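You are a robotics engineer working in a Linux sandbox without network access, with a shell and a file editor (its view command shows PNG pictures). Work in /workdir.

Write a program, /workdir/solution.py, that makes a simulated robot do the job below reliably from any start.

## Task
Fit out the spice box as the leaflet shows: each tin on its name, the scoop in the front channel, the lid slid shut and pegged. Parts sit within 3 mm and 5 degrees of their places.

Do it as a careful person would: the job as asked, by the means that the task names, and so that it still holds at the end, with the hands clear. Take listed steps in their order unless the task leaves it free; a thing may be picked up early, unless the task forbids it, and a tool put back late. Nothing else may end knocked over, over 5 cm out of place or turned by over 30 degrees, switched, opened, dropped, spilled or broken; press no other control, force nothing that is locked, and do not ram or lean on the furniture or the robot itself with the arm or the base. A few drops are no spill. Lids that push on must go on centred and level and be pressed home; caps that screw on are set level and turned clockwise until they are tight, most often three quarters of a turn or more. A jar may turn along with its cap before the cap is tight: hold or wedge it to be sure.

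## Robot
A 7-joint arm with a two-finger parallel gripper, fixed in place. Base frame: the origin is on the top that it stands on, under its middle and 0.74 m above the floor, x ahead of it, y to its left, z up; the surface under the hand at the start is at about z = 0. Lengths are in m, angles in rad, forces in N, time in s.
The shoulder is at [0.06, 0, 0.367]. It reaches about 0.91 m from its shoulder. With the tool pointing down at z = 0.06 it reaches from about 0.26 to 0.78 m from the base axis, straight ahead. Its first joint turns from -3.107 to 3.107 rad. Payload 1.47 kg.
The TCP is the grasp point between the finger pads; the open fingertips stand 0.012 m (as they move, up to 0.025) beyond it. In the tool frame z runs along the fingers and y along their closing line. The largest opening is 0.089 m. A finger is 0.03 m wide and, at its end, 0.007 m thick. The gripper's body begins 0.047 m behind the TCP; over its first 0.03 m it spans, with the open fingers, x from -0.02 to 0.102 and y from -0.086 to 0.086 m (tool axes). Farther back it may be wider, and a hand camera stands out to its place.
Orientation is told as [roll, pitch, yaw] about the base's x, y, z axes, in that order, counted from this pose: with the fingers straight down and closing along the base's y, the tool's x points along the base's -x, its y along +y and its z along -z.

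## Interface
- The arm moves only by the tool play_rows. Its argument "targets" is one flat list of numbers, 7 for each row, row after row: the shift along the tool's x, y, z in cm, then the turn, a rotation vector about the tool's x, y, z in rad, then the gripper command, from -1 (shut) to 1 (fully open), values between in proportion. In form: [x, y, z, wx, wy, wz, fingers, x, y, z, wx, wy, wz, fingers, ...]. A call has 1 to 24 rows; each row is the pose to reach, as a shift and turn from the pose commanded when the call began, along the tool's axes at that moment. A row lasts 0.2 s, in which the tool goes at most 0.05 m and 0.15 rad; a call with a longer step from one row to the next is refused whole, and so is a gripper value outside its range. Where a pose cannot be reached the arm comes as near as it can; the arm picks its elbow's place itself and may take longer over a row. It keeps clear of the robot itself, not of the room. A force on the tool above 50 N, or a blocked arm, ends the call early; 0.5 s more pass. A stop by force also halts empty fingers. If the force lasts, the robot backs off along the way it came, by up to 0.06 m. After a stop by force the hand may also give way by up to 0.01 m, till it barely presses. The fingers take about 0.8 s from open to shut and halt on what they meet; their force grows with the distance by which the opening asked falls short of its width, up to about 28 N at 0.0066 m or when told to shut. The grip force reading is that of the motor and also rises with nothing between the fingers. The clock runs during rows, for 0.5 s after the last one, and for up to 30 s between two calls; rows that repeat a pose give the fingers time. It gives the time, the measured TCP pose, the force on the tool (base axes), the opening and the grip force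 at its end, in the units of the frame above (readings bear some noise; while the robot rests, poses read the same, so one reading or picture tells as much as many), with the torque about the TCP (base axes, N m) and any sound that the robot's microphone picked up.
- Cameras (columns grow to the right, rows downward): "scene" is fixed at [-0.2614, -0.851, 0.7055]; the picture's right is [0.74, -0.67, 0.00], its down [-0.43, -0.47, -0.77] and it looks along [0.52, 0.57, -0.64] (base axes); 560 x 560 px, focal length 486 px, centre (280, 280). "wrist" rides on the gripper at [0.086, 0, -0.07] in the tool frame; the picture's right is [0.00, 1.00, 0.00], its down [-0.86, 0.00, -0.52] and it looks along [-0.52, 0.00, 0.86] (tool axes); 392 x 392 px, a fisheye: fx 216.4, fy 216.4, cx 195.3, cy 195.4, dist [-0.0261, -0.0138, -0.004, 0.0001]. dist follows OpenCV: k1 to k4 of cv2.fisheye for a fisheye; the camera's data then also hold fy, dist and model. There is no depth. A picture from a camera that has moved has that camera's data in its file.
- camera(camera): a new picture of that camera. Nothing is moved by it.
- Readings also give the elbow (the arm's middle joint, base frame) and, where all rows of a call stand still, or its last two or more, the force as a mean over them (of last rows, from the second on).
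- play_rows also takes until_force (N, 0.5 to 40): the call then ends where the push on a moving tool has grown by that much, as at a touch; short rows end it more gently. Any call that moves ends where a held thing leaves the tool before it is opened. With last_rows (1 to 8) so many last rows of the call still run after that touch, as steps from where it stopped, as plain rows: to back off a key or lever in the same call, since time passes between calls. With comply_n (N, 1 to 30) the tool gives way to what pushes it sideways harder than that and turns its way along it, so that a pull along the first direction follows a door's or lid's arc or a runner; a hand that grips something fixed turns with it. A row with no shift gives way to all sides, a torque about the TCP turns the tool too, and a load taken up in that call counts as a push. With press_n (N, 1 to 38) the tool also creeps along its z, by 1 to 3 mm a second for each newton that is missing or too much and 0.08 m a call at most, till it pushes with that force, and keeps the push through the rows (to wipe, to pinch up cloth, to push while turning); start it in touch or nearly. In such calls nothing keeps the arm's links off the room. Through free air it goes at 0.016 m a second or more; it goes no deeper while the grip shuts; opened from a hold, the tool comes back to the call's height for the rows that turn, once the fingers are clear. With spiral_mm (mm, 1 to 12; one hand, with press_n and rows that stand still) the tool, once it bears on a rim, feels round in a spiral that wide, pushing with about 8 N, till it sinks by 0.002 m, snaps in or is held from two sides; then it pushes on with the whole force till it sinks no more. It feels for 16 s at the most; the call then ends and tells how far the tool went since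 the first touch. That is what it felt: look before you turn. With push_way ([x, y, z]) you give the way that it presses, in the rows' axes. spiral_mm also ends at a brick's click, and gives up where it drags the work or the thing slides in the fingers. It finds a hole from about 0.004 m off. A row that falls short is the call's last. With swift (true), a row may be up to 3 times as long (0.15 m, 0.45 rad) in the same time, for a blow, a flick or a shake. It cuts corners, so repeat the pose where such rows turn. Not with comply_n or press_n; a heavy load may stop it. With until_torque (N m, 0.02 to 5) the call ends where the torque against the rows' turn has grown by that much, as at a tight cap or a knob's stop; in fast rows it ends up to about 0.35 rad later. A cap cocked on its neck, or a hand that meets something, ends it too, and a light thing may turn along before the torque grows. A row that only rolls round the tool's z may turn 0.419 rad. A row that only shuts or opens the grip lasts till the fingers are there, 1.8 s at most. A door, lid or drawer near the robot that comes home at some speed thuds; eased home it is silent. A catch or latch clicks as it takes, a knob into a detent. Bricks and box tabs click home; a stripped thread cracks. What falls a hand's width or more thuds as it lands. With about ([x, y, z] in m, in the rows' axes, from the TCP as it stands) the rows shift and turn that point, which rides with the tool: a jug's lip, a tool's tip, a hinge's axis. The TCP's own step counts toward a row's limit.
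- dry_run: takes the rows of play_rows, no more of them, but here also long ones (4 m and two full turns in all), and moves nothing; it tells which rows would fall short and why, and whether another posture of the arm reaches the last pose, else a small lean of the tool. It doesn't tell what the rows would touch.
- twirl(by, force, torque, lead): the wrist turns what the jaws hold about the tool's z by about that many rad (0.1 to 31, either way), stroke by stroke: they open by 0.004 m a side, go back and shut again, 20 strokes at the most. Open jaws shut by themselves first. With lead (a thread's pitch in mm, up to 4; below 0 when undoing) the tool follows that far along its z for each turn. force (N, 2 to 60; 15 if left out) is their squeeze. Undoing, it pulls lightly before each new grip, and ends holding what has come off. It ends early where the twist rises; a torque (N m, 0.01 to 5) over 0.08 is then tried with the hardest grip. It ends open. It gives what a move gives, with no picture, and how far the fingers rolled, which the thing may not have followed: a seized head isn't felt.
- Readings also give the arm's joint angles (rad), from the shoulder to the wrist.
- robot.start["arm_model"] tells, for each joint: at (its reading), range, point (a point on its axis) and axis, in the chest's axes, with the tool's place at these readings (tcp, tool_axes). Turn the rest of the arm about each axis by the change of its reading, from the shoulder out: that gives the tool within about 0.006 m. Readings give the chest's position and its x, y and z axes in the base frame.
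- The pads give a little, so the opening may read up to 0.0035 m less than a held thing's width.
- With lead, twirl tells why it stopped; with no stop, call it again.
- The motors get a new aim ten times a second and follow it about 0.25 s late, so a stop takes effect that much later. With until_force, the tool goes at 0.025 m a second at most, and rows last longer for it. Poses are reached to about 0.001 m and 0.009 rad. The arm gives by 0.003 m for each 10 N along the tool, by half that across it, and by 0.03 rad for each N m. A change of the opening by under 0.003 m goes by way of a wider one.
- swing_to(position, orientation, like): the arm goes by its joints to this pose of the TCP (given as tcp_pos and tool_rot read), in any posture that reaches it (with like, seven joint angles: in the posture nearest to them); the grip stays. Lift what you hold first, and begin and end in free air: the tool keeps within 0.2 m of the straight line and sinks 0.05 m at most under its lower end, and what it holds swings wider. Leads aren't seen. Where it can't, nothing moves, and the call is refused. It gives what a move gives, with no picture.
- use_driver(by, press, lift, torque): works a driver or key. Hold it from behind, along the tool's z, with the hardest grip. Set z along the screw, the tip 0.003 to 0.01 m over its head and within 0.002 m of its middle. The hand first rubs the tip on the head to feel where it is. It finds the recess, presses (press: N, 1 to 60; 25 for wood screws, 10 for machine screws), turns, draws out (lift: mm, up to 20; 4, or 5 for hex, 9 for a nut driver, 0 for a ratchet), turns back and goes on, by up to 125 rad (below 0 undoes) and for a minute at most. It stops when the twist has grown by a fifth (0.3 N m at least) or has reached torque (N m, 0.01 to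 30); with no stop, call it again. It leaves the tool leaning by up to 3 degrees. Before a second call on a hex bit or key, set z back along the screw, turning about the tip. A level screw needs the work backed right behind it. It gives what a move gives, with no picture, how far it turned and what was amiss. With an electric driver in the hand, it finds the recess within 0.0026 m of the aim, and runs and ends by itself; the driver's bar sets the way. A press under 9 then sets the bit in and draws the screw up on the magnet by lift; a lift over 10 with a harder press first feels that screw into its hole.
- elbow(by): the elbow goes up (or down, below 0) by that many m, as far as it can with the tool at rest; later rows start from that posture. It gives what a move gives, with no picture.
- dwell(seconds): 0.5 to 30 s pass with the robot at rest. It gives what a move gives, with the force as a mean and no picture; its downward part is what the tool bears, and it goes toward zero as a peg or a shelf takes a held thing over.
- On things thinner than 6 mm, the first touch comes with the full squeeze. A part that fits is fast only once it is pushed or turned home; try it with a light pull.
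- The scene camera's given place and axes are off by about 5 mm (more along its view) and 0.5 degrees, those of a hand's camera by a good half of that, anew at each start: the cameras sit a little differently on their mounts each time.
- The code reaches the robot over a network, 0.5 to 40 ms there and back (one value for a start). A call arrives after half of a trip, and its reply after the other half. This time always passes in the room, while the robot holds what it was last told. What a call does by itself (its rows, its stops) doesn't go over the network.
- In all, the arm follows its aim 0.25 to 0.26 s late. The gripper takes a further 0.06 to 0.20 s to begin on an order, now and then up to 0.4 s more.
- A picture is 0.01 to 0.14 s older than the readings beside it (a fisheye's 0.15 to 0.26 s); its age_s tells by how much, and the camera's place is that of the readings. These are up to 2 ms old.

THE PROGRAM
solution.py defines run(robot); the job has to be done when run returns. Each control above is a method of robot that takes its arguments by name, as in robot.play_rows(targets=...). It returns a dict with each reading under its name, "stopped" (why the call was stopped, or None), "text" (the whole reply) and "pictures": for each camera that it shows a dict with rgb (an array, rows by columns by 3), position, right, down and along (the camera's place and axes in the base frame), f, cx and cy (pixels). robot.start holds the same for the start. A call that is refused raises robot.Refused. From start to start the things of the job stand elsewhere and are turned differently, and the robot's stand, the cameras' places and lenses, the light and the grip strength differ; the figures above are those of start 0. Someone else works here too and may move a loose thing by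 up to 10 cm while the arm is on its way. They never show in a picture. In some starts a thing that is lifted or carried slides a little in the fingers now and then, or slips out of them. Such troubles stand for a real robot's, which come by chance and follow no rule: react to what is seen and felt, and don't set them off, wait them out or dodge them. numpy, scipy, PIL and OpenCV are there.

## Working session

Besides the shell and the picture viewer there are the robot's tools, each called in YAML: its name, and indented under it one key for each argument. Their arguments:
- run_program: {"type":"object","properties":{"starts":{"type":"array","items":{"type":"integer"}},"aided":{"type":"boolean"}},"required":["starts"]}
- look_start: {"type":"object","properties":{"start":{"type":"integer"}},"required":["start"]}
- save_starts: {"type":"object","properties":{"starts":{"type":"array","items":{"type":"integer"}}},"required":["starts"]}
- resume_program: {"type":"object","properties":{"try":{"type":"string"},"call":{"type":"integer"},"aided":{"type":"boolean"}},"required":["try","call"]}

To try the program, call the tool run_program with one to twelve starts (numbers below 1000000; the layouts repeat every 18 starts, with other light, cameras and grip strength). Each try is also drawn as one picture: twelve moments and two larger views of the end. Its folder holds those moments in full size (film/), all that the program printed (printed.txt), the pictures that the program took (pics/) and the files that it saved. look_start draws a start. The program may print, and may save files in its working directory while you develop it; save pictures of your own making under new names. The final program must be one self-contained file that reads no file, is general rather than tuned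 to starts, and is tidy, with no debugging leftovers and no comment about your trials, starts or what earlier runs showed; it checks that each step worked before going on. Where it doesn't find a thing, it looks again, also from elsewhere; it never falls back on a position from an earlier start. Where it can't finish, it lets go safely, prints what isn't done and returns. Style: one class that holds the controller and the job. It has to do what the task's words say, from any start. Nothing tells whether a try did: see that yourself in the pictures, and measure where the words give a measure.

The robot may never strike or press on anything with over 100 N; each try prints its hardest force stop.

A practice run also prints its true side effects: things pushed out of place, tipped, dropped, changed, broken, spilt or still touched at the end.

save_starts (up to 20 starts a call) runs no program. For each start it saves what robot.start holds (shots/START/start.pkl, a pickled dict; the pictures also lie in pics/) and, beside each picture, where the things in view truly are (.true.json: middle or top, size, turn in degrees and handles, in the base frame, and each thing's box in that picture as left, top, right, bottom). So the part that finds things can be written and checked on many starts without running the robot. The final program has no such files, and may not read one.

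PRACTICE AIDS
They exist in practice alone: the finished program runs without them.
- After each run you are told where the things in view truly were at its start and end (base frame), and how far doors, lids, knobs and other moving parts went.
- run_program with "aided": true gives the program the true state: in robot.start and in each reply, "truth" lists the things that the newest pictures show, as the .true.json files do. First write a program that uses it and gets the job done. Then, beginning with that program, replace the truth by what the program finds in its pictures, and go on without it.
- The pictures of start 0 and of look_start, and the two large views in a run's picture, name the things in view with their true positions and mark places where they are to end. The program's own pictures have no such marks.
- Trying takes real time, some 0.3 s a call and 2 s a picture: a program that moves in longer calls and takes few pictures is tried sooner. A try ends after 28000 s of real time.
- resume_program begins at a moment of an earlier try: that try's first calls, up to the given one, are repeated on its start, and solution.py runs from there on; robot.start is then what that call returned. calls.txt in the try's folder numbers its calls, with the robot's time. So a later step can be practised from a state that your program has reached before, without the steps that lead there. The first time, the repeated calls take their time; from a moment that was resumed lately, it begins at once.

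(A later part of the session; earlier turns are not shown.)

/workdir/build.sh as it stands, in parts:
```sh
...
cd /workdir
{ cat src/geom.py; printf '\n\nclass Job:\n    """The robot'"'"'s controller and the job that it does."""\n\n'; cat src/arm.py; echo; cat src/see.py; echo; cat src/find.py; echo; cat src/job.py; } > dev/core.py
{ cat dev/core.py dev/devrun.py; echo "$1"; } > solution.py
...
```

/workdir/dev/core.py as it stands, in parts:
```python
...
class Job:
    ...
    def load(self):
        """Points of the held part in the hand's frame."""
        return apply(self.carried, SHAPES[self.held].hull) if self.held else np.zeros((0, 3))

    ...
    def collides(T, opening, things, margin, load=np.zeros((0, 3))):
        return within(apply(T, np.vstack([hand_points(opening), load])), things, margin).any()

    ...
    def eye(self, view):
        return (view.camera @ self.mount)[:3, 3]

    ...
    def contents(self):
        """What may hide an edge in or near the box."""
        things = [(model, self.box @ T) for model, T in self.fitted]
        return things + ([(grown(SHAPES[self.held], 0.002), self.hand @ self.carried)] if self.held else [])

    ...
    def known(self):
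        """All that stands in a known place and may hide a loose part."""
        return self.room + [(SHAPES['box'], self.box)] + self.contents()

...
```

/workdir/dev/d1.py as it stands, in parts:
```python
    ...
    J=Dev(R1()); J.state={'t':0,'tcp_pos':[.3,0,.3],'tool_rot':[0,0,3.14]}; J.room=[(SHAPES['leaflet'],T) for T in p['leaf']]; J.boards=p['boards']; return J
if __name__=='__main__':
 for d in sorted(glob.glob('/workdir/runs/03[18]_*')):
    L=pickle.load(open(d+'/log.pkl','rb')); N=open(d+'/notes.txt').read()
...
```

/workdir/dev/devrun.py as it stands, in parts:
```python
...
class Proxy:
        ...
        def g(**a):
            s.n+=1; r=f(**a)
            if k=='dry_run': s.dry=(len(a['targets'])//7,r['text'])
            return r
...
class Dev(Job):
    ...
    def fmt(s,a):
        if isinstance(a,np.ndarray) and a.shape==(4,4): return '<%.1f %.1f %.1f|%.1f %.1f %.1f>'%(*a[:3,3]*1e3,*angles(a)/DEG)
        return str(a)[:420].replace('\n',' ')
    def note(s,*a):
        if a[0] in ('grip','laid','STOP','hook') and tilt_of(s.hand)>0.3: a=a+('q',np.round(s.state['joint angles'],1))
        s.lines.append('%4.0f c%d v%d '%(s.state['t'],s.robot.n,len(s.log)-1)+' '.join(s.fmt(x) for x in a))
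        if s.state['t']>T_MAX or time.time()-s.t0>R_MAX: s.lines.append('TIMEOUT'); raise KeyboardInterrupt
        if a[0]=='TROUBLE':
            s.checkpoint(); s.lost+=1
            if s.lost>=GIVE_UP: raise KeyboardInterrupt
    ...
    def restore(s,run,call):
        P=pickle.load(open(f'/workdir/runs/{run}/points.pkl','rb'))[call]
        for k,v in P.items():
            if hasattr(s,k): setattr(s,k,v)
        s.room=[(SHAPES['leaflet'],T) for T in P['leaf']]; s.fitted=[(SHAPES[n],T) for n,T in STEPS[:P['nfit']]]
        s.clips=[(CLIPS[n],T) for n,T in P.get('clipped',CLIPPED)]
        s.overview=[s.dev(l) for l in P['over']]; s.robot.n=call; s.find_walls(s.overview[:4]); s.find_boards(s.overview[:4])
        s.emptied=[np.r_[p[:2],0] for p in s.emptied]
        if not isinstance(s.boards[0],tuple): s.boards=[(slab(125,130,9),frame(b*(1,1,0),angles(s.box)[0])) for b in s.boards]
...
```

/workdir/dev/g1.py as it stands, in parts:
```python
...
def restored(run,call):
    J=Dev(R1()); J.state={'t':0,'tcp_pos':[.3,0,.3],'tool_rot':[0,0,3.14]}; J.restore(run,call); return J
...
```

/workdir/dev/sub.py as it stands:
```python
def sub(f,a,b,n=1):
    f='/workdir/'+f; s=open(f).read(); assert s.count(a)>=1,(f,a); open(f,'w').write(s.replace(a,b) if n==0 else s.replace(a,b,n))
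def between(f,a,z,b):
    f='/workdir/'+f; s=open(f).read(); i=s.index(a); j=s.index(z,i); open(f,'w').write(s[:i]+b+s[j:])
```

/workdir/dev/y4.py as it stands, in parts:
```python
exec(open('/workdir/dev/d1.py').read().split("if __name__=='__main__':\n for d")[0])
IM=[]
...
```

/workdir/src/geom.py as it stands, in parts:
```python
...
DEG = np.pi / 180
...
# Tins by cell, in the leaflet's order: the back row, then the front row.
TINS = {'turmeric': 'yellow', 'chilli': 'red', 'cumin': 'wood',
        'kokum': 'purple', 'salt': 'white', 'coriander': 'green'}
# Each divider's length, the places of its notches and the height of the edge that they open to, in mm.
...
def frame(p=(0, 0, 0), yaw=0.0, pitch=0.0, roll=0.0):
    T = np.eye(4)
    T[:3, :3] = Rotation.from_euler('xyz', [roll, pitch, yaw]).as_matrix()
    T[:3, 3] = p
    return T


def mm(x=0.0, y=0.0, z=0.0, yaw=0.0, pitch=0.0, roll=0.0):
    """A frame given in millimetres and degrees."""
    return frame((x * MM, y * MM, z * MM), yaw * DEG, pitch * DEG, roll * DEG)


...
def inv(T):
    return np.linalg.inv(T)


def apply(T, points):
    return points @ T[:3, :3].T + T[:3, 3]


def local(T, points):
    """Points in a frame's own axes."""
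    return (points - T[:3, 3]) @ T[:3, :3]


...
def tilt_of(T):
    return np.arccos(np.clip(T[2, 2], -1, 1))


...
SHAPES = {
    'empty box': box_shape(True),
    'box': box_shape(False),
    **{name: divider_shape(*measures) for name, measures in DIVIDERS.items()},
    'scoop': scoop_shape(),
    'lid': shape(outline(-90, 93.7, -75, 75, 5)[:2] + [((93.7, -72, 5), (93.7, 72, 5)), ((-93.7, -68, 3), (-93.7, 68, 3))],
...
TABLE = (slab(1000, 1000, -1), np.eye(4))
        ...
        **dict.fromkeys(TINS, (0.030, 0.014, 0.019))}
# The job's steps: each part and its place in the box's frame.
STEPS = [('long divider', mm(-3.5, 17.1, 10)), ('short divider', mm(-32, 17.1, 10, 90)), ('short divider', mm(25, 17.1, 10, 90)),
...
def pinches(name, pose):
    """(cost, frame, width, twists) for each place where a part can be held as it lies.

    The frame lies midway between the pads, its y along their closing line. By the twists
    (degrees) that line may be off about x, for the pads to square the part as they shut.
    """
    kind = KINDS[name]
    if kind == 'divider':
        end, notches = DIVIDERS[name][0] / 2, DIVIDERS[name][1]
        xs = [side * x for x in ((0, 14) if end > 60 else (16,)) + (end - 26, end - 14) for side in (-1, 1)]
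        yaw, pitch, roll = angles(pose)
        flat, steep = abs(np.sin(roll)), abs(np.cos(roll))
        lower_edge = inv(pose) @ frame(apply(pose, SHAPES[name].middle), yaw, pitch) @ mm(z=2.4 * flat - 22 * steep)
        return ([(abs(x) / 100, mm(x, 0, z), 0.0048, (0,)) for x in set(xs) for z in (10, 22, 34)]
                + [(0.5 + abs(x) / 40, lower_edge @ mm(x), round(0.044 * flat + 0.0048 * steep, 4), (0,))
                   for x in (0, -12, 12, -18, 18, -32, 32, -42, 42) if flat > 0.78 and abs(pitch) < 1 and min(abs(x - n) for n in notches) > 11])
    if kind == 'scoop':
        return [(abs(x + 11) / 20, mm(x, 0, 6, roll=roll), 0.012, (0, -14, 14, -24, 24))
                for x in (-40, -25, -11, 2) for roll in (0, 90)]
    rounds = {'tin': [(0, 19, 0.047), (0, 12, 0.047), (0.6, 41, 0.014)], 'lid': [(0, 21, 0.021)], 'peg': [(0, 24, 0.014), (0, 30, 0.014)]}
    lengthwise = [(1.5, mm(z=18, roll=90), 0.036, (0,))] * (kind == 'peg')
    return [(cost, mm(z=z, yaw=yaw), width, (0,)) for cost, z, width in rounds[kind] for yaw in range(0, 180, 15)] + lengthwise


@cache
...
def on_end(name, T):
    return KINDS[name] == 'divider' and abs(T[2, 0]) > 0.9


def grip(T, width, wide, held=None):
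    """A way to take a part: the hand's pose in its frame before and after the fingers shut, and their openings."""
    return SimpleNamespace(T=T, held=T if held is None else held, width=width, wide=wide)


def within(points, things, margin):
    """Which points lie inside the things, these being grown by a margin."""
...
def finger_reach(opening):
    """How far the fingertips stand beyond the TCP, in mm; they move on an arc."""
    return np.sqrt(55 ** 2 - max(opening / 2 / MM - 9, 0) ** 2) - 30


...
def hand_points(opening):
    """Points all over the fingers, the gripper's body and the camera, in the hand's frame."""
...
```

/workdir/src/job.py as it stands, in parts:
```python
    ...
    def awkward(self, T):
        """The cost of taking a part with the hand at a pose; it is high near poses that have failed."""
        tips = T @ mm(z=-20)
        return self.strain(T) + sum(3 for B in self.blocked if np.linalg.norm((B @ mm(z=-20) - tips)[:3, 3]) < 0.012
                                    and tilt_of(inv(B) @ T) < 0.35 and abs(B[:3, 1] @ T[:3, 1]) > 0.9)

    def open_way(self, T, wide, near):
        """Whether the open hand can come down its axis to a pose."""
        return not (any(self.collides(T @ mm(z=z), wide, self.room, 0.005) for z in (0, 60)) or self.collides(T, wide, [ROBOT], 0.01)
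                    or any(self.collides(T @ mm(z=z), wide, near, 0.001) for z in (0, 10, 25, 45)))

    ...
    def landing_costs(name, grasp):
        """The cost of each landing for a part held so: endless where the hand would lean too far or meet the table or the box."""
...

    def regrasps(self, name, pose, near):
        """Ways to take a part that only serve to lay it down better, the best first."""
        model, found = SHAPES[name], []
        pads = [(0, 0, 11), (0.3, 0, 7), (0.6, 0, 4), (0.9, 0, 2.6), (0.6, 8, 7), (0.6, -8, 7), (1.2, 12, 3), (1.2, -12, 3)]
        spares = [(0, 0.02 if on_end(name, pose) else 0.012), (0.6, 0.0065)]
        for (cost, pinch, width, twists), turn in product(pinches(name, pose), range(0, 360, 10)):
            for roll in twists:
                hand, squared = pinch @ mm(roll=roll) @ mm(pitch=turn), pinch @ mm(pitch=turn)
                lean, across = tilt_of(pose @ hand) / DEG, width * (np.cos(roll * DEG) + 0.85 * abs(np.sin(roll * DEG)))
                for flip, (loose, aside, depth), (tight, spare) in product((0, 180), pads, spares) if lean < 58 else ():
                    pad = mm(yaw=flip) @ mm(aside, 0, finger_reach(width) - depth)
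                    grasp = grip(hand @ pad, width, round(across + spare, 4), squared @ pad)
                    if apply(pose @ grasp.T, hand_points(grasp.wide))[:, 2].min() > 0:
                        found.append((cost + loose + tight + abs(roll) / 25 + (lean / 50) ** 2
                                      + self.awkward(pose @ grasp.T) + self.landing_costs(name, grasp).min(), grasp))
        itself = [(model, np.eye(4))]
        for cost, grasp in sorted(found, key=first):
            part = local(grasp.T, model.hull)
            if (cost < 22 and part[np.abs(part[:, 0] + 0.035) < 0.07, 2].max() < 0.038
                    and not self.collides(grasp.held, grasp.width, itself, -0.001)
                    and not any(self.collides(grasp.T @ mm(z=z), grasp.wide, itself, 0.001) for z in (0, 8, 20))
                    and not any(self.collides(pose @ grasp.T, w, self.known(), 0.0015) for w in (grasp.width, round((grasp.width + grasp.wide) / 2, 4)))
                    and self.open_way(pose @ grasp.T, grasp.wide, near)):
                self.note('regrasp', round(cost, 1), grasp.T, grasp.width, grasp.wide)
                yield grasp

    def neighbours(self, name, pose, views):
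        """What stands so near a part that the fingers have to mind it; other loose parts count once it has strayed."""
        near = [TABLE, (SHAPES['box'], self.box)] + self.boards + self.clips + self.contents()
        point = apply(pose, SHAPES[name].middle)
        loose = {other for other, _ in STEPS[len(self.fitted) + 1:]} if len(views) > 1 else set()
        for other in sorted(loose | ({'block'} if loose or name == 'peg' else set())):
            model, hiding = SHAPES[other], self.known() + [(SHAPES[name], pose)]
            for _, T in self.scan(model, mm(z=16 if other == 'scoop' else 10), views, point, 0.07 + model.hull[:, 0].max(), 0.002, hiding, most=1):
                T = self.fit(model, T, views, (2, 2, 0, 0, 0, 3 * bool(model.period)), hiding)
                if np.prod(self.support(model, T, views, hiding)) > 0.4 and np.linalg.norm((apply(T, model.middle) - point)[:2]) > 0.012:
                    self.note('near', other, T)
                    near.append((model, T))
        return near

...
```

```bash
cd /workdir && python - <<'EOF'
exec(open('/workdir/dev/sub.py').read())
between('src/job.py',"    def regrasps(self","    def neighbours(",'''    def bites(self, name, pose, near, pads, spares):
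        """(cost, grasp) for each way to put the open fingers round a part, by the given pads and spare openings."""
        model = SHAPES[name]
        close = [thing for thing in near + [(model, pose)] if within(apply(pose, model.hull), [thing], 0.06).any()]
        for cost, pinch, width, twists in pinches(name, pose):
            places = np.array([mm(aside, 0, finger_reach(width) - depth) for _, aside, depth in pads])
            for roll, turn, (tight, spare) in product(twists, range(0, 360, 10), spares):
                hand, squared = pinch @ mm(roll=roll) @ mm(pitch=turn), pinch @ mm(pitch=turn)
                lean = tilt_of(pose @ hand) / DEG
                if lean < 58:
                    wide = round(width * (np.cos(roll * DEG) + 0.85 * abs(np.sin(roll * DEG))) + spare, 4)
                    fingers = apply(pose @ hand, places[:, None, :3, 3] + hand_points(wide)[hand_points(wide)[:, 2] < 0.005])
                    for k in np.flatnonzero(~within(fingers.reshape(-1, 3), close, 0.001).reshape(len(pads), -1).any(1)):
                        for pad in (places[k], places[k] @ mm(yaw=180)):
                            yield cost + pads[k][0] + tight + abs(roll) / 25 + (lean / 50) ** 2, grip(hand @ pad, width, wide, squared @ pad)

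    def regrasps(self, name, pose, near):
        """Ways to take a part that only serve to lay it down better, the best first; those by a finger's very corner come last."""
        itself = [(SHAPES[name], np.eye(4))]
        roomy = [(0, 0.02 if on_end(name, pose) else 0.012), (0.6, 0.0065)]
        for pads, spares, margin in ((FIRM_PADS, roomy, 0.0015), (FIRM_PADS + SLIGHT_PADS, [(0, 0.0065), (0.6, 0.004)], 0.0005)):
            found = [(cost + self.awkward(pose @ grasp.T) + self.landing_costs(name, grasp).min(), grasp)
                     for cost, grasp in sorted(self.bites(name, pose, near, pads, spares), key=first)[:6000]]
            for cost, grasp in sorted(found, key=first):
                part = local(grasp.T, SHAPES[name].hull)
                if (cost < 22 and part[np.abs(part[:, 0] + 0.035) < 0.07, 2].max() < 0.038
                        and not self.collides(grasp.held, grasp.width, itself, -0.001)
                        and not any(self.collides(grasp.T @ mm(z=z), grasp.wide, itself, 0.001) for z in (0, 8, 20))
                        and not any(self.collides(pose @ grasp.T, w, self.known(), margin) for w in (grasp.width, round((grasp.width + grasp.wide) / 2, 4)))
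                        and self.open_way(pose @ grasp.T, grasp.wide, near)):
                    self.note('regrasp', round(cost, 1), grasp.T, grasp.width, grasp.wide)
                    yield grasp

''')
sub('src/geom.py',"# The job's steps:","""# Where on the pads a part may be held: the cost, and the mm off their middle and in from their ends.
FIRM_PADS = [(0, 0, 11), (0.3, 0, 7), (0.6, 0, 4), (0.9, 0, 2.6), (0.6, 8, 7), (0.6, -8, 7), (1.2, 12, 3), (1.2, -12, 3)]
SLIGHT_PADS = [(1.8, 0, 1.4)] + [(cost, side * aside, depth) for side in (-1, 1) for cost, aside, depth in
                                 ((0.5, 10, 9), (0.9, 12, 9), (1, 12, 5), (1.5, 14, 7), (1.8, 14, 4), (1.8, 10, 1.5), (2.4, 13.5, 1.5))]
# The job's steps:""")
sub('src/geom.py',"(0.6, 41, 0.014)]","(0.6, 41, 0.014), (1.2, 44.5, 0.014)]")
sub('src/geom.py',"""    lengthwise = [(1.5, mm(z=18, roll=90), 0.036, (0,))] * (kind == 'peg')
""","""    lengthwise = [(1.5, mm(z=18, roll=90), 0.036, (0,))] * (kind == 'peg')
    if kind == 'tin' and 0.5 < tilt_of(pose) < 2.6:
        lengthwise = [(2, frame(yaw=np.arctan2(pose[2, 1], pose[2, 0])) @ mm(out, 0, 15, roll=90), 0.03, (0,)) for out in (17, 23.5)]
""")
EOF
./build.sh; cat > dev/r5.py <<'EOF'
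exec(open('/workdir/dev/d1.py').read().split("if __name__=='__main__':\n for d")[0])
def case(run,name,after,k=0):
    N=open(f'/workdir/runs/{run}/notes.txt').read(); N=N[N.index(after):]
    m=list(re.finditer(r'c(\d+) v\d+ (?:spot|inspect) %s [\d.]+ <([^>]*)>\n.*FOUND'%name,N))[k]
    P=pickle.load(open(f'/workdir/runs/{run}/points.pkl','rb')); c=max(c for c in P if c<=int(m.group(1)))
    J=restored(run,c); return J,mm(*[float(x) for x in m.group(2).replace('|',' ').split()]),c
if __name__=='__main__':
  for run,name in (('043_start58','kokum'),('043_start64','cumin'),('043_start59','turmeric'),('043_start55','coriander')):
    for k in (0,1):
        J,T,c=case(run,name,'DROP '+name,k); near=[TABLE,(SHAPES['box'],J.box)]+J.boards+J.clips+J.contents(); t0=time.time()
        G=list(islice(J.regrasps(name,T,near),30)); print(run,c,fmt(inv(J.box)@T),len(G),'%.0fs'%(time.time()-t0),[fmt(inv(J.box)@T@g.T) for g in G[:1]],J.lines[0][18:] if G else '')
EOF
python dev/r5.py
```

```text
043_start58 376 <-57.3 -22.7 25.1|100.9 48.0 0.0> 0 6s [] 
043_start58 376 <-57.7 -22.0 26.2|101.8 46.1 0.0> 1 4s ['<-54.9 -4.0 75.9|-82.5 53.5 -18.3>'] asp 11.1 <-24.0 -6.4 46.8|15.0 80.0 -180.0> 0.014 0.018
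043_start64 330 <53.0 22.0 31.0|88.9 65.2 0.0> 30 6s ['<52.9 17.1 77.4|178.9 0.0 -24.8>'] asp 5.2 <-44.2 -0.0 15.0|90.0 -0.0 -90.0> 0.03 0.0365
043_start64 330 <55.2 34.2 25.7|88.5 46.6 0.0> 0 5s [] 
043_start59 220 <-39.2 -8.8 33.4|0.0 90.0 174.2> 9 3s ['<-52.8 -23.8 80.1|-84.2 0.0 0.0>'] asp 7.3 <-46.7 13.5 15.0|90.0 -0.0 -90.0> 0.03 0.034
043_start59 220 <-39.2 -8.6 33.4|0.0 90.0 173.8> 13 3s ['<-53.0 -20.2 80.1|-83.8 0.0 0.0>'] asp 6.7 <-46.7 10.0 15.0|90.0 -0.0 -90.0> 0.03 0.034
043_start55 507 <54.3 -30.9 33.4|0.0 90.0 -86.2> 30 3s ['<55.3 -15.9 79.0|-3.8 -0.0 0.0>'] asp 5.2 <-45.6 0.0 15.0|-90.0 0.0 90.0> 0.03 0.0365
043_start55 507 <54.9 -31.7 33.4|0.0 90.0 -87.1> 30 3s ['<55.7 -16.7 79.0|-2.9 -0.0 0.0>'] asp 5.2 <-45.6 0.0 15.0|-90.0 0.0 90.0> 0.03 0.0365
```

```bash
cd /workdir && wc -l src/*.py && ls runs | tail -12 && cat build.sh && cat dev/r5.py
```

```text
   214 src/arm.py
   370 src/find.py
   383 src/geom.py
   701 src/job.py
    83 src/m0.py
   337 src/see.py
  2088 total
042_start56
042_start57
042_start67
042_start71
043_start54
043_start55
043_start58
043_start59
043_start61
043_start63
043_start64
043_start66
#!/bin/bash
cd /workdir
{ cat src/geom.py; printf '\n\nclass Job:\n    """The robot'"'"'s controller and the job that it does."""\n\n'; cat src/arm.py; echo; cat src/see.py; echo; cat src/find.py; echo; cat src/job.py; } > dev/core.py
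{ cat dev/core.py dev/devrun.py; echo "$1"; } > solution.py
python -m py_compile solution.py
exec(open('/workdir/dev/d1.py').read().split("if __name__=='__main__':\n for d")[0])
def case(run,name,after,k=0):
    N=open(f'/workdir/runs/{run}/notes.txt').read(); N=N[N.index(after):]
    m=list(re.finditer(r'c(\d+) v\d+ (?:spot|inspect) %s [\d.]+ <([^>]*)>\n.*FOUND'%name,N))[k]
    P=pickle.load(open(f'/workdir/runs/{run}/points.pkl','rb')); c=max(c for c in P if c<=int(m.group(1)))
    J=restored(run,c); return J,mm(*[float(x) for x in m.group(2).replace('|',' ').split()]),c
if __name__=='__main__':
  for run,name in (('043_start58','kokum'),('043_start64','cumin'),('043_start59','turmeric'),('043_start55','coriander')):
    for k in (0,1):
        J,T,c=case(run,name,'DROP '+name,k); near=[TABLE,(SHAPES['box'],J.box)]+J.boards+J.clips+J.contents(); t0=time.time()
        G=list(islice(J.regrasps(name,T,near),30)); print(run,c,fmt(inv(J.box)@T),len(G),'%.0fs'%(time.time()-t0),[fmt(inv(J.box)@T@g.T) for g in G[:1]],J.lines[0][18:] if G else '')
```

```bash
cd /workdir && grep -n "def \|^class " src/job.py src/arm.py
```

```text
src/job.py:4:    def grasps(name, pose):
src/job.py:25:    def seats(name, place, grasp):
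src/job.py:37:    def awkward(self, T):
src/job.py:43:    def open_way(self, T, wide, near):
src/job.py:48:    def options(self, name, pose, place, near):
src/job.py:61:    def landing_costs(name, grasp):
src/job.py:71:    def bites(self, name, pose, near, pads, spares):
src/job.py:87:    def regrasps(self, name, pose, near):
src/job.py:104:    def neighbours(self, name, pose, views):
src/job.py:118:    def can_take(self, pose, grasp):
src/job.py:122:    def look_again(self, name, pose, views):
src/job.py:134:    def take(self, name, pose, grasp, views=None):
src/job.py:165:    def lift(self):
src/job.py:187:    def check_hold(self, view):
src/job.py:192:        def fitted(start):
src/job.py:207:    def hand_for(self, pose):
src/job.py:211:    def held_pose(self):
src/job.py:215:    def line_up(self, pose):
src/job.py:226:    def depth_left(self, seat):
src/job.py:229:    def let_go(self, opening=None):
src/job.py:235:    def clearings(self, name, rest):
src/job.py:254:    def parking(self, name, place):
src/job.py:259:        def cost(T):
src/job.py:278:    def set_aside(self, name, place):
src/job.py:303:    def drag_clear(self, name, pose, near):
src/job.py:310:        def crowding(yaw):
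src/job.py:335:    def fetch(self, name, place):
src/job.py:370:    def feel_down(self, seat, depth, step):
src/job.py:388:    def gauge(self, name, seat):
src/job.py:393:        def at(shift, z):
src/job.py:396:        def correct(change):
src/job.py:399:        def drop(shift, z):
src/job.py:424:    def slot_in(self, name, seat):
src/job.py:438:    def set_down(self, aim):
src/job.py:445:    def lower_in(self, name, seat):
src/job.py:455:    def in_groove(self):
src/job.py:460:    def start_lid(self, seat):
src/job.py:462:        def at(out, up):
src/job.py:487:    def lid_runs(self, view):
src/job.py:493:    def back_out(self):
src/job.py:497:    def slide_lid(self, seat):
src/job.py:515:    def push_peg(self, seat):
src/job.py:533:    def press(self, point, force, shift=(0, 0, 0)):
src/job.py:549:    def seated(self, name, seat):
src/job.py:571:    def make_good(self, name, place, seat):
src/job.py:593:    def make_room(self):
src/job.py:597:        def room(T):
src/job.py:632:    def fit_part(self, name, place):
src/job.py:648:    def recover(self, place, again=False):
src/job.py:664:    def prepare(self):
src/job.py:671:    def persist(self, action, place=None, tries=8):
src/job.py:689:    def run(self):
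src/arm.py:1:    def __init__(self, robot):
src/arm.py:27:    def hand(self):
src/arm.py:30:    def rows(self, poses):
src/arm.py:40:    def play(self, poses, **options):
src/arm.py:47:    def part_with(self):
src/arm.py:54:    def route(self, goals, height=None, step=0.04, turn=0.12):
src/arm.py:60:        def numbers(T, near):
src/arm.py:64:        def turns(leg):
src/arm.py:90:    def go(self, goal, height=None, step=0.04, rest=0, **options):
src/arm.py:101:    def move(self, goal, height=None, **options):
src/arm.py:105:    def clear_height(self, goal):
src/arm.py:116:    def unwind(self, ways, out=0.33):
src/arm.py:124:    def escape(self):
src/arm.py:135:    def straighten(self):
src/arm.py:145:    def travel(self, goal):
src/arm.py:159:    def load(self):
src/arm.py:163:    def settle(self, goal, within=0.4 * MM):
src/arm.py:173:    def touch(self, goal, force, step=0.003):
src/arm.py:179:    def fingers(self, opening):
src/arm.py:184:    def in_reach(self, poses):
src/arm.py:187:    def reachable(self, goals, opening):
src/arm.py:194:    def strain(self, T):
src/arm.py:213:    def collides(T, opening, things, margin, load=np.zeros((0, 3))):
```

```bash
cd /workdir && sed -n 1,370p src/job.py
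```

```text
    # ---------------------------------------------------------------- handling

    @staticmethod
    def grasps(name, pose):
        """(cost, the hand's pose in the part's frame) for the ways to take a part that can go on to its place."""
        if name == 'peg' and 1.3 < tilt_of(pose) < 1.85:
            level = inv(pose) @ frame(apply(pose, np.array([0, 0, 29 * MM])), np.arctan2(pose[1, 2], pose[0, 2]))
            return [(0, level @ mm(-10.6, 0, 5.1, pitch=45) @ mm(z=25))]
        if tilt_of(pose) > (0.55 if name in (*TINS, 'lid') else 0.2):
            return []
        if name == 'long divider':
            return [(0, mm(0, 0, 50, yaw)) for yaw in (0, 180)]
        if name == 'short divider':
            return [(0, mm(yaw=yaw) @ mm(22, 0, 50)) for yaw in (0, 180)]
        if name == 'scoop':
            return [(0.3 * (yaw == 0), mm(-25, 0, 28.5, yaw)) for yaw in (0, 180)]
        if name == 'lid':
            return [(abs(yaw) / 30 + back / 60 + abs(lean) / 12, mm(z=20, yaw=yaw + back, pitch=lean) @ mm(z=16 + abs(lean) / 8))
                    for yaw in range(-30, 31, 15) for back in (0, 180) for lean in (0, -15, 15)]
        if name == 'peg':
            return [(0, mm(z=48, yaw=yaw)) for yaw in range(0, 360, 20)]
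        return [(abs(lean) / 10, mm(z=40, yaw=yaw, pitch=lean) @ mm(z=19.5 + abs(lean) / 4)) for yaw in (0, 90, 180, 270) for lean in (0, -12)]

    @staticmethod
    def seats(name, place, grasp):
        """(cost, pose in the box's frame) in which a part may be let go."""
        if name == 'scoop':
            return [(0, place @ mm(55, 1.5, 0) @ mm(pitch=14) @ mm(-55))]
        if name == 'peg' and tilt_of(grasp) > 0.3:
            return [(abs(yaw) / 20, place @ frame(yaw=yaw * DEG - np.arctan2(grasp[1, 2], grasp[0, 2]))) for yaw in (0, -20, 20, -40, 40, -70, 70)]
        if name == 'peg':
            return [(abs(yaw) / 200, place @ frame(yaw=yaw * DEG - angles(grasp)[0])) for yaw in range(-180, 180, 45)]
        if name in TINS:
            return [(3 * (yaw != 0), place @ mm(yaw=yaw)) for yaw in (0, 90, 180, 270)]
        return [(0, place @ mm(yaw=yaw)) for yaw in (0, 180)[:1 + ('divider' in name)]]

    def awkward(self, T):
        """The cost of taking a part with the hand at a pose; it is high near poses that have failed."""
        tips = T @ mm(z=-20)
        return self.strain(T) + sum(3 for B in self.blocked if np.linalg.norm((B @ mm(z=-20) - tips)[:3, 3]) < 0.012
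                                    and tilt_of(inv(B) @ T) < 0.35 and abs(B[:3, 1] @ T[:3, 1]) > 0.9)

    def open_way(self, T, wide, near):
        """Whether the open hand can come down its axis to a pose."""
        return not (any(self.collides(T @ mm(z=z), wide, self.room, 0.005) for z in (0, 60)) or self.collides(T, wide, [ROBOT], 0.01)
                    or any(self.collides(T @ mm(z=z), wide, near, 0.001) for z in (0, 10, 25, 45)))

    def options(self, name, pose, place, near):
        """(cost, grasp, seat), the best first, for each way to take a part and fit it that looks clear."""
        out, (usual, width, _) = [], JAWS[name]
        for cost, T in self.grasps(name, pose):
            wide = next((wide for wide in (usual, width + 0.006) if self.open_way(pose @ T, wide, near)), None)
            cost += sum(0.3 * self.collides(pose @ T, usual, near, margin) for margin in (0.003, 0.006))
            for extra, seat in self.seats(name, place, T) if wide else ():
                ends = [self.box @ seat @ T] + [self.box @ frame((RUN_UP, 0, 0)) @ seat @ T] * (name == 'lid')
                out.append((cost + extra + (wide < usual) + self.awkward(pose @ T) + sum(map(self.strain, ends))
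                            + 0.05 * turn_of(inv(self.hand) @ pose @ T), grip(T, width, wide), seat))
        return sorted((option for option in out if option[0] < 10), key=first)

    @staticmethod
    def landing_costs(name, grasp):
        """The cost of each landing for a part held so: endless where the hand would lean too far or meet the table or the box."""
        costs, poses = landings(name)
        lean = np.arccos(np.clip(poses[:, 2, :3] @ grasp.held[:3, 2], -1, 1)) / DEG
        points = apply(grasp.held, np.vstack([hand_points(grasp.width), hand_points(grasp.wide)]))
        x, z = (points @ poses[:, k, :3].T + poses[:, k, 3] for k in (0, 2))
        walled = ((x > -0.001) & (z < 0.072)).any(0) & (np.abs(poses[:, 2, 0]) > 0.9) & (name in DIVIDERS)
        drop = np.maximum(0, -z.min(0) / MM)
        return np.where((lean < 76) & (drop < 2.5) & ~walled, costs + (lean / 50) ** 2 + drop / 2, np.inf)

    def bites(self, name, pose, near, pads, spares):
        """(cost, grasp) for each way to put the open fingers round a part, by the given pads and spare openings."""
        model = SHAPES[name]
        close = [thing for thing in near + [(model, pose)] if within(apply(pose, model.hull), [thing], 0.06).any()]
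        for cost, pinch, width, twists in pinches(name, pose):
            places = np.array([mm(aside, 0, finger_reach(width) - depth) for _, aside, depth in pads])
            for roll, turn, (tight, spare) in product(twists, range(0, 360, 10), spares):
                hand, squared = pinch @ mm(roll=roll) @ mm(pitch=turn), pinch @ mm(pitch=turn)
                lean = tilt_of(pose @ hand) / DEG
                if lean < 58:
                    wide = round(width * (np.cos(roll * DEG) + 0.85 * abs(np.sin(roll * DEG))) + spare, 4)
                    fingers = apply(pose @ hand, places[:, None, :3, 3] + hand_points(wide)[hand_points(wide)[:, 2] < 0.005])
                    for k in np.flatnonzero(~within(fingers.reshape(-1, 3), close, 0.001).reshape(len(pads), -1).any(1)):
                        for pad in (places[k], places[k] @ mm(yaw=180)):
                            yield cost + pads[k][0] + tight + abs(roll) / 25 + (lean / 50) ** 2, grip(hand @ pad, width, wide, squared @ pad)

    def regrasps(self, name, pose, near):
        """Ways to take a part that only serve to lay it down better, the best first; those by a finger's very corner come last."""
        itself = [(SHAPES[name], np.eye(4))]
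        roomy = [(0, 0.02 if on_end(name, pose) else 0.012), (0.6, 0.0065)]
        for pads, spares, margin in ((FIRM_PADS, roomy, 0.0015), (FIRM_PADS + SLIGHT_PADS, [(0, 0.0065), (0.6, 0.004)], 0.0005)):
            found = [(cost + self.awkward(pose @ grasp.T) + self.landing_costs(name, grasp).min(), grasp)
                     for cost, grasp in sorted(self.bites(name, pose, near, pads, spares), key=first)[:6000]]
            for cost, grasp in sorted(found, key=first):
                part = local(grasp.T, SHAPES[name].hull)
                if (cost < 22 and part[np.abs(part[:, 0] + 0.035) < 0.07, 2].max() < 0.038
                        and not self.collides(grasp.held, grasp.width, itself, -0.001)
                        and not any(self.collides(grasp.T @ mm(z=z), grasp.wide, itself, 0.001) for z in (0, 8, 20))
                        and not any(self.collides(pose @ grasp.T, w, self.known(), margin) for w in (grasp.width, round((grasp.width + grasp.wide) / 2, 4)))
                        and self.open_way(pose @ grasp.T, grasp.wide, near)):
                    self.note('regrasp', round(cost, 1), grasp.T, grasp.width, grasp.wide)
                    yield grasp

    def neighbours(self, name, pose, views):
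        """What stands so near a part that the fingers have to mind it; other loose parts count once it has strayed."""
        near = [TABLE, (SHAPES['box'], self.box)] + self.boards + self.clips + self.contents()
        point = apply(pose, SHAPES[name].middle)
        loose = {other for other, _ in STEPS[len(self.fitted) + 1:]} if len(views) > 1 else set()
        for other in sorted(loose | ({'block'} if loose or name == 'peg' else set())):
            model, hiding = SHAPES[other], self.known() + [(SHAPES[name], pose)]
            for _, T in self.scan(model, mm(z=16 if other == 'scoop' else 10), views, point, 0.07 + model.hull[:, 0].max(), 0.002, hiding, most=1):
                T = self.fit(model, T, views, (2, 2, 0, 0, 0, 3 * bool(model.period)), hiding)
                if np.prod(self.support(model, T, views, hiding)) > 0.4 and np.linalg.norm((apply(T, model.middle) - point)[:2]) > 0.012:
                    self.note('near', other, T)
                    near.append((model, T))
        return near

    def can_take(self, pose, grasp):
        goal = pose @ grasp.T
        return self.reachable([goal @ mm(z=60), goal @ mm(z=22), goal, frame((0, 0, 0.012)) @ goal], grasp.wide)

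    def look_again(self, name, pose, views):
        """A part's pose with one more picture, taken from right above it."""
        middle = apply(pose, SHAPES[name].middle)
        rests = [frame((-middle[0], -middle[1], 0)) @ pose]
        if len(views) == 1:
            rests += [laid(name, 90 * (tilt_of(pose) > 1), 0, z) for z in self.levels(name, middle, 0)]
        mark, now = self.spot(name, views + [self.look()], middle, 0.008, rests)
        if mark < 0.33:
            raise Trouble(f'the {name} is no longer where it was seen')
        spins = (0, 180) if SHAPES[name].period else range(360)
        return min((now @ mm(yaw=spin) for spin in spins), key=lambda T: turn_of(inv(pose) @ T))

    def take(self, name, pose, grasp, views=None):
        """Grip a part; with the pictures that showed it, look once more first."""
        self.opening = grasp.wide
        self.travel(pose @ grasp.T @ mm(z=60))
        pose = self.look_again(name, pose, views) if views else pose
        goal, middle = pose @ grasp.T, apply(pose, SHAPES[name].middle)
        self.last_seen = middle * (1, 1, 0)
        self.blocked.append(goal)
        self.settle(goal @ mm(z=22))
        # Fingertips that go down almost to the top on which the part lies feel for that top, then rise by their arc.
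        low = apply(goal, hand_points(grasp.width))[:, 2].min() < apply(pose, SHAPES[name].hull)[:, 2].min() + 0.002
        arc = (finger_reach(grasp.width) - finger_reach(grasp.wide)) * MM
        met = self.touch(goal @ frame((0, 0, -(arc + 0.002) * low)), 3, 0.002)
        if met and (inv(goal) @ self.hand)[2, 3] > 0.003:
            raise Trouble(f'the fingers met something on their way to the {name}')
        if met:
            self.move(frame((0, 0, arc + 0.0006)) @ self.hand, rest=1)
        elif np.abs((inv(goal) @ self.hand)[:2, 3]).max() > 0.6 * MM:
            self.settle(goal)
        self.fingers(0)
        self.note('grip', name, self.state['width'], inv(goal) @ self.hand, met)
        if not grasp.width - 0.002 < self.state['width'] < grasp.width + 0.005:
            raise Trouble(f'the fingers did not close on the {name}')
        # The pads centre and square the part, so only the hand's miss along their faces counts.
        miss = inv(goal) @ self.hand
        self.gripped = self.carried = inv(grasp.held @ frame(miss[:3, 3] * (1, 0, 1), pitch=angles(miss)[1]))
        self.held, self.grasp, self.blocked = name, grasp, []
        self.last_seen, self.standing, self.ceiling = None, None, 0.0
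        self.emptied.append(middle)
        self.parked = [p for p in self.parked if np.linalg.norm((p - middle)[:2]) > 0.06]

    def lift(self):
        """Draw the part just taken out of its holder, giving way to any push from the side, and bring it out from under the robot's plate."""
        rise = 24 if self.held == 'peg' else 14
        top = self.hand[2, 3] + rise * MM
        for _ in range(6):
            push = np.array(self.state['ft_force']) * (1, 1, 0)
            if np.linalg.norm(push) > 2.5:
                self.note('relieve', push)
                self.move(mm(*0.15 * push) @ self.hand, rest=1)
            if not self.touch(frame((0, 0, top - self.hand[2, 3])) @ self.hand, 8, 0.004):
                break
        else:
            self.let_go(self.grasp.wide)
            raise Trouble('the part does not come free')
        up = mm(z=40 - rise) @ self.hand
        self.move(up if tilt_of(up) < 0.1 or plate_gap(up[None, :3, 3]) > 0.09 else self.hand @ mm(z=40 - rise), step=0.015)
        out = frame((*0.01 * (self.hand[:2, 3] - AXIS) / radius(self.hand[:3, 3]), 0))
        clear = self.hand
        while plate_gap(apply(clear, self.load())) < 0.012 or (self.held == 'lid' and radius(clear[:3, 3]) < 0.21):
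            clear = out @ clear
        self.move(clear, step=0.015)

    def check_hold(self, view):
        """Measure how a tin, the lid or the peg sits in the fingers now; it may have slid down or swung between the pads."""
        model, pivot = SHAPES[self.held], frame((view.hand @ mm(z=-18))[:3, 3], angles(view.hand)[0])
        play = {'peg': (0.3, 0.3, 2, 0.5, 0.7, 0), 'lid': (0.7, 0.7, 2, 2, 3, 2)}.get(self.held, (0.4, 0.4, 2, 0.7, 2, 0))

        def fitted(start):
            T = self.fit(model, pivot @ start @ inv(pivot) @ view.hand @ self.gripped, [view], play, pivot=pivot)
            return self.support(model, T, [view])[0], inv(view.hand) @ T

        mark, self.carried = fitted(np.eye(4))
        spin = max(range(-40, 41, 4), key=lambda yaw: fitted(mm(yaw=yaw))[0]) if self.held == 'lid' and mark < 0.65 else 0
        swings = (0,) if self.held == 'peg' else (0, -4, 4, -9, 9)
        slid = max((fitted(mm(z=z, pitch=pitch) @ mm(yaw=spin)) for z in (0, -3, -6, -9) for pitch in swings), key=first)
        self.note('hold', self.held, round(mark, 2), mm(z=18) @ self.carried @ inv(self.gripped) @ mm(z=-18),
                  round(slid[0], 2), mm(z=18) @ slid[1] @ inv(self.gripped) @ mm(z=-18))
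        if self.held == 'lid' and slid[0] < 0.45:
            raise Trouble('the lid has shifted in the fingers')
        if slid[0] > mark + 0.12:
            self.gripped = self.carried = slid[1]

    def hand_for(self, pose):
        """The hand's pose that puts the held part at a pose in the box's frame."""
        return self.box @ pose @ inv(self.carried)

    def held_pose(self):
        """The held part's pose in the box's frame."""
        return inv(self.box) @ self.hand @ self.carried

    def line_up(self, pose):
        """Bring the held part to a pose in the box's frame, measuring both the box and the hold there."""
        for _ in range(4):
            self.travel(self.hand_for(pose))
            view = self.look()
            if self.held in (*TINS, 'lid', 'peg'):
                self.check_hold(view)
            if self.see_box(view) and np.linalg.norm((self.hand_for(pose) - self.hand)[:3, 3]) < 0.008:
                return
        raise Trouble('the box keeps moving')

    def depth_left(self, seat):
        return self.held_pose()[2, 3] - seat[2, 3]

    def let_go(self, opening=None):
        name = self.part_with()
        self.fingers(opening or JAWS[name][2])
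        self.move(self.hand @ mm(z=20), step=0.008)
        self.move(self.hand @ mm(z=25) if opening else frame((0, 0, 0.05)) @ self.hand)

    def clearings(self, name, rest):
        """(cost, pose) for a part let go in some way on free table; a divider on end is to lean on a wall of the box."""
        model, gap = SHAPES[name], self.free_table(self.overview)
        if on_end(name, rest):
            walls = [self.box @ mm(yaw=yaw) @ mm(-4 - (80.5 if yaw % 180 else 95.5), y) for yaw in range(0, 360, 90) for y in (-45, -20, 20, 45)]
            return [(8 * (gap(apply(T, MM * lattice([-18], (-24, 0, 24), [0]))).min() < 0.003), T @ rest) for T in walls]
        size = np.linalg.norm((model.hull - model.middle)[:, :2], axis=1).max()
        spots = lattice(np.arange(0, 0.7, 0.02), np.arange(-0.6, 0.6, 0.02), [0])
        room = np.min([gap(spots)] + [np.linalg.norm((spots - p)[:, :2], axis=1) - 0.05 for p in self.parked], axis=0)
        costs = 60 * np.maximum(0, size + 0.05 - room) + 1.5 * np.linalg.norm(spots - self.hand[:3, 3], axis=1)
        costs += 1.5 * within(spots + (0, 0, 0.01), self.room, size + 0.15)
        costs[(radius(spots) < 0.27) | (radius(spots) > 0.55) | (plate_gap(spots[:, None]) < size + 0.04)] = np.inf
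        out = []
        for _ in range(5):
            spot = spots[costs.argmin()]
            out += [(costs.min(), frame(spot, yaw * DEG) @ rest) for yaw in range(0, 360, 20)]
            costs[np.linalg.norm(spots - spot, axis=1) < 0.08] = np.inf
        return out

    def parking(self, name, place):
        """A pose on the table for the held part, in reach of the hand as it holds it now and as it will take it next."""
        costs, rests, near = self.landing_costs(name, self.grasp), landings(name)[1], [(SOLID_BOX, self.box)]
        tall = near + [(slab(*model.blocks[0, 1, :2] / MM, 58), T) for model, T in self.boards]

        def cost(T):
            goal = T @ inv(self.carried)
            yaw, pitch, roll = angles(goal)
            if self.grasps(name, T):
                ahead = min([option[0] for option in self.options(name, T, place, near)] + [10])
            else:
                later = T @ mm(40 * T[2, 0], 0, 22, pitch=45 * T[2, 0]) @ mm(z=15) if on_end(name, T) else frame(goal[:3, 3], yaw, -pitch, -roll)
                ahead = min(self.strain(later @ mm(yaw=yaw)) + 10 * self.collides(later @ mm(yaw=yaw), self.grasp.wide, self.room, 0.01) for yaw in (0, 180))
            return (self.strain(goal) + ahead + 3 * self.collides(goal, self.grasp.wide, tall, 0.005)
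                    + 30 * (not self.open_way(goal, self.grasp.wide, near) or self.collides(goal, self.grasp.wide, self.room, 0.02, self.load())))

        for k in np.argsort(costs)[:min(6, np.isfinite(costs).sum())]:
            for mark, T in sorted(((extra + cost(T), T) for extra, T in self.clearings(name, rests[k])), key=first)[:8]:
                goal = T @ inv(self.carried)
                if mark < 25 and self.reachable([frame((0, 0, 0.04)) @ goal, goal, goal @ mm(z=45)], self.opening):
                    self.note('park', round(costs[k], 1), round(mark, 1), T, goal)
                    return T
        raise Trouble(f'found no place to lay the {name} down')

    def set_aside(self, name, place):
        """Put the held part down in the best way that its grasp allows."""
        for _ in range(3):
            pose = self.parking(name, place)
            goal = pose @ inv(self.carried)
            self.travel(frame((0, 0, max(0.03, self.clear_height(goal) - goal[2, 3]))) @ goal)
            self.touch(frame((0, 0, -0.012)) @ goal, 1.5, 0.003)
            if self.hand[2, 3] - goal[2, 3] < 0.016:
                break
            self.parked.append(apply(pose, SHAPES[name].middle))
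        else:
            raise Trouble(f'something is in the way wherever the {name} is to be laid down')
        if 'divider' in name and tilt_of(pose) < 0.1:
            self.touch(frame((0, 0, -0.006)) @ self.hand, 4, 0.002)
        elif on_end(name, pose):
            self.move(mm(z=1.5) @ self.hand)
            lean = pose[:2, 0] * pose[2, 0]
            self.touch(mm(*10 * lean / np.linalg.norm(lean)) @ self.hand, 0.7, 0.001)
            self.touch(mm(z=-4) @ self.hand, 0.7, 0.001)
        self.note('laid', self.hand @ self.carried)
        pose = self.hand @ self.carried
        self.let_go(self.grasp.width + 0.012)
        if on_end(name, pose):
            self.standing, self.ceiling = pose, apply(pose, SHAPES[name].hull)[:, 2].max() + 0.02

    def drag_clear(self, name, pose, near):
        """Hook the shut fingers behind a part that cannot be gripped where it lies, and draw it toward free room."""
        model = SHAPES[name]
        hull, middle = apply(pose, model.hull), apply(pose, model.middle)
        low, top = hull[:, 2].min(), hull[:, 2].max()
        beside = [thing for thing in near + self.room if not within(np.array([[*middle[:2], low - 0.004]]), [thing], 0)[0]]

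        def crowding(yaw):
            way = [hull + far * frame(yaw=yaw)[:3, 0] for far in (0.015, 0.035, 0.055)]
            return (sum(within(points, beside, margin).mean() for points in way for margin in (0, 0.012, 0.03))
                    + 60 * max(0, 0.08 - plate_gap(way[-1])))

        yaws = sorted(np.arange(0, 360, 20) * DEG, key=crowding)[:3]
        for z, yaw, lean in product((max(top - 0.009, low + 0.001), top - 0.003), yaws, (0, 15, 30, 36, 42)):
            start = frame((*middle[:2], z), yaw)
            hooks = [start @ mm(-back, pitch=lean) @ mm(-15, 0, finger_reach(0), 180) for back in range(4, 60, 2)]
            hook = next((mm(*-2 * start[:3, 0]) @ T for T in hooks if self.open_way(T, 0.0, near + [(model, pose)])), None)
            if hook is not None and self.reachable([mm(z=7) @ hook @ mm(z=50), mm(z=7) @ hook, hook], 0.0):
                break
        else:
            raise Trouble(f'found no way to take the {name}')
        self.opening, self.last_seen = 0.0, (middle + 0.04 * start[:3, 0]) * (1, 1, 0)
        self.travel(mm(z=7) @ hook @ mm(z=50))
        self.settle(mm(z=7) @ hook @ mm(z=15))
        if self.touch(mm(z=7) @ hook, 2, 0.002) or self.touch(hook, 2, 0.002):
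            self.move(mm(z=1) @ self.hand)
        self.note('hook', hook, self.hand)
        stations = [mm(*far * start[:3, 0]) @ self.hand for far in range(5, 56, 5)]
        free = list(takewhile(lambda T: not self.collides(mm(z=1) @ T, 0.0, near + self.room, 0.0), stations))
        self.touch((free or stations[:1])[-1], 1.5)
        self.move(mm(*-4 * start[:3, 0]) @ self.hand @ mm(z=40), step=0.012)

    def fetch(self, name, place):
        """Find a part and take it in a way that suits its place, turning it over first if need be; returns its seat."""
        pose, views = self.find(name)
        if name in CLIPS and len(views) == 1 and pose[2, 3] > 0.008:
            self.clips.append((CLIPS[name], pose))
        for _ in range(7):
            if len(views) > 1:
                self.last_seen = apply(pose, SHAPES[name].middle) * (1, 1, 0)
                self.ceiling = max(self.ceiling, apply(pose, SHAPES[name].hull)[:, 2].max() + 0.015)
            near = self.neighbours(name, pose, views)
            pose = self.lettering(name, pose, views[0]) if name in TINS and tilt_of(pose) < 0.55 else pose
            for cost, grasp, seat in self.options(name, pose, place, near)[:8]:
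                if self.can_take(pose, grasp):
                    self.note('take', name, round(cost, 1), pose @ grasp.T)
                    self.take(name, pose, grasp, views)
                    if not self.in_groove():
                        self.lift()
                    return seat
            if len(views) == 1:
                mark, pose, views = self.study(name, apply(pose, SHAPES[name].middle))
                if mark > 0.36:
                    continue
                raise Trouble(f'the {name} is not where it seemed to be')
            grasp = next((g for g in islice(self.regrasps(name, pose, near), 60) if self.can_take(pose, g)), None)
            if grasp:
                self.take(name, pose, grasp)
                self.lift()
                self.set_aside(name, place)
            else:
                self.drag_clear(name, pose, near)
            pose, views = self.find(name)
        raise Trouble(f'the {name} could not be turned the right way up')

    # ------------------------------------------------------------- the fitting

    def feel_down(self, seat, depth, step):
```

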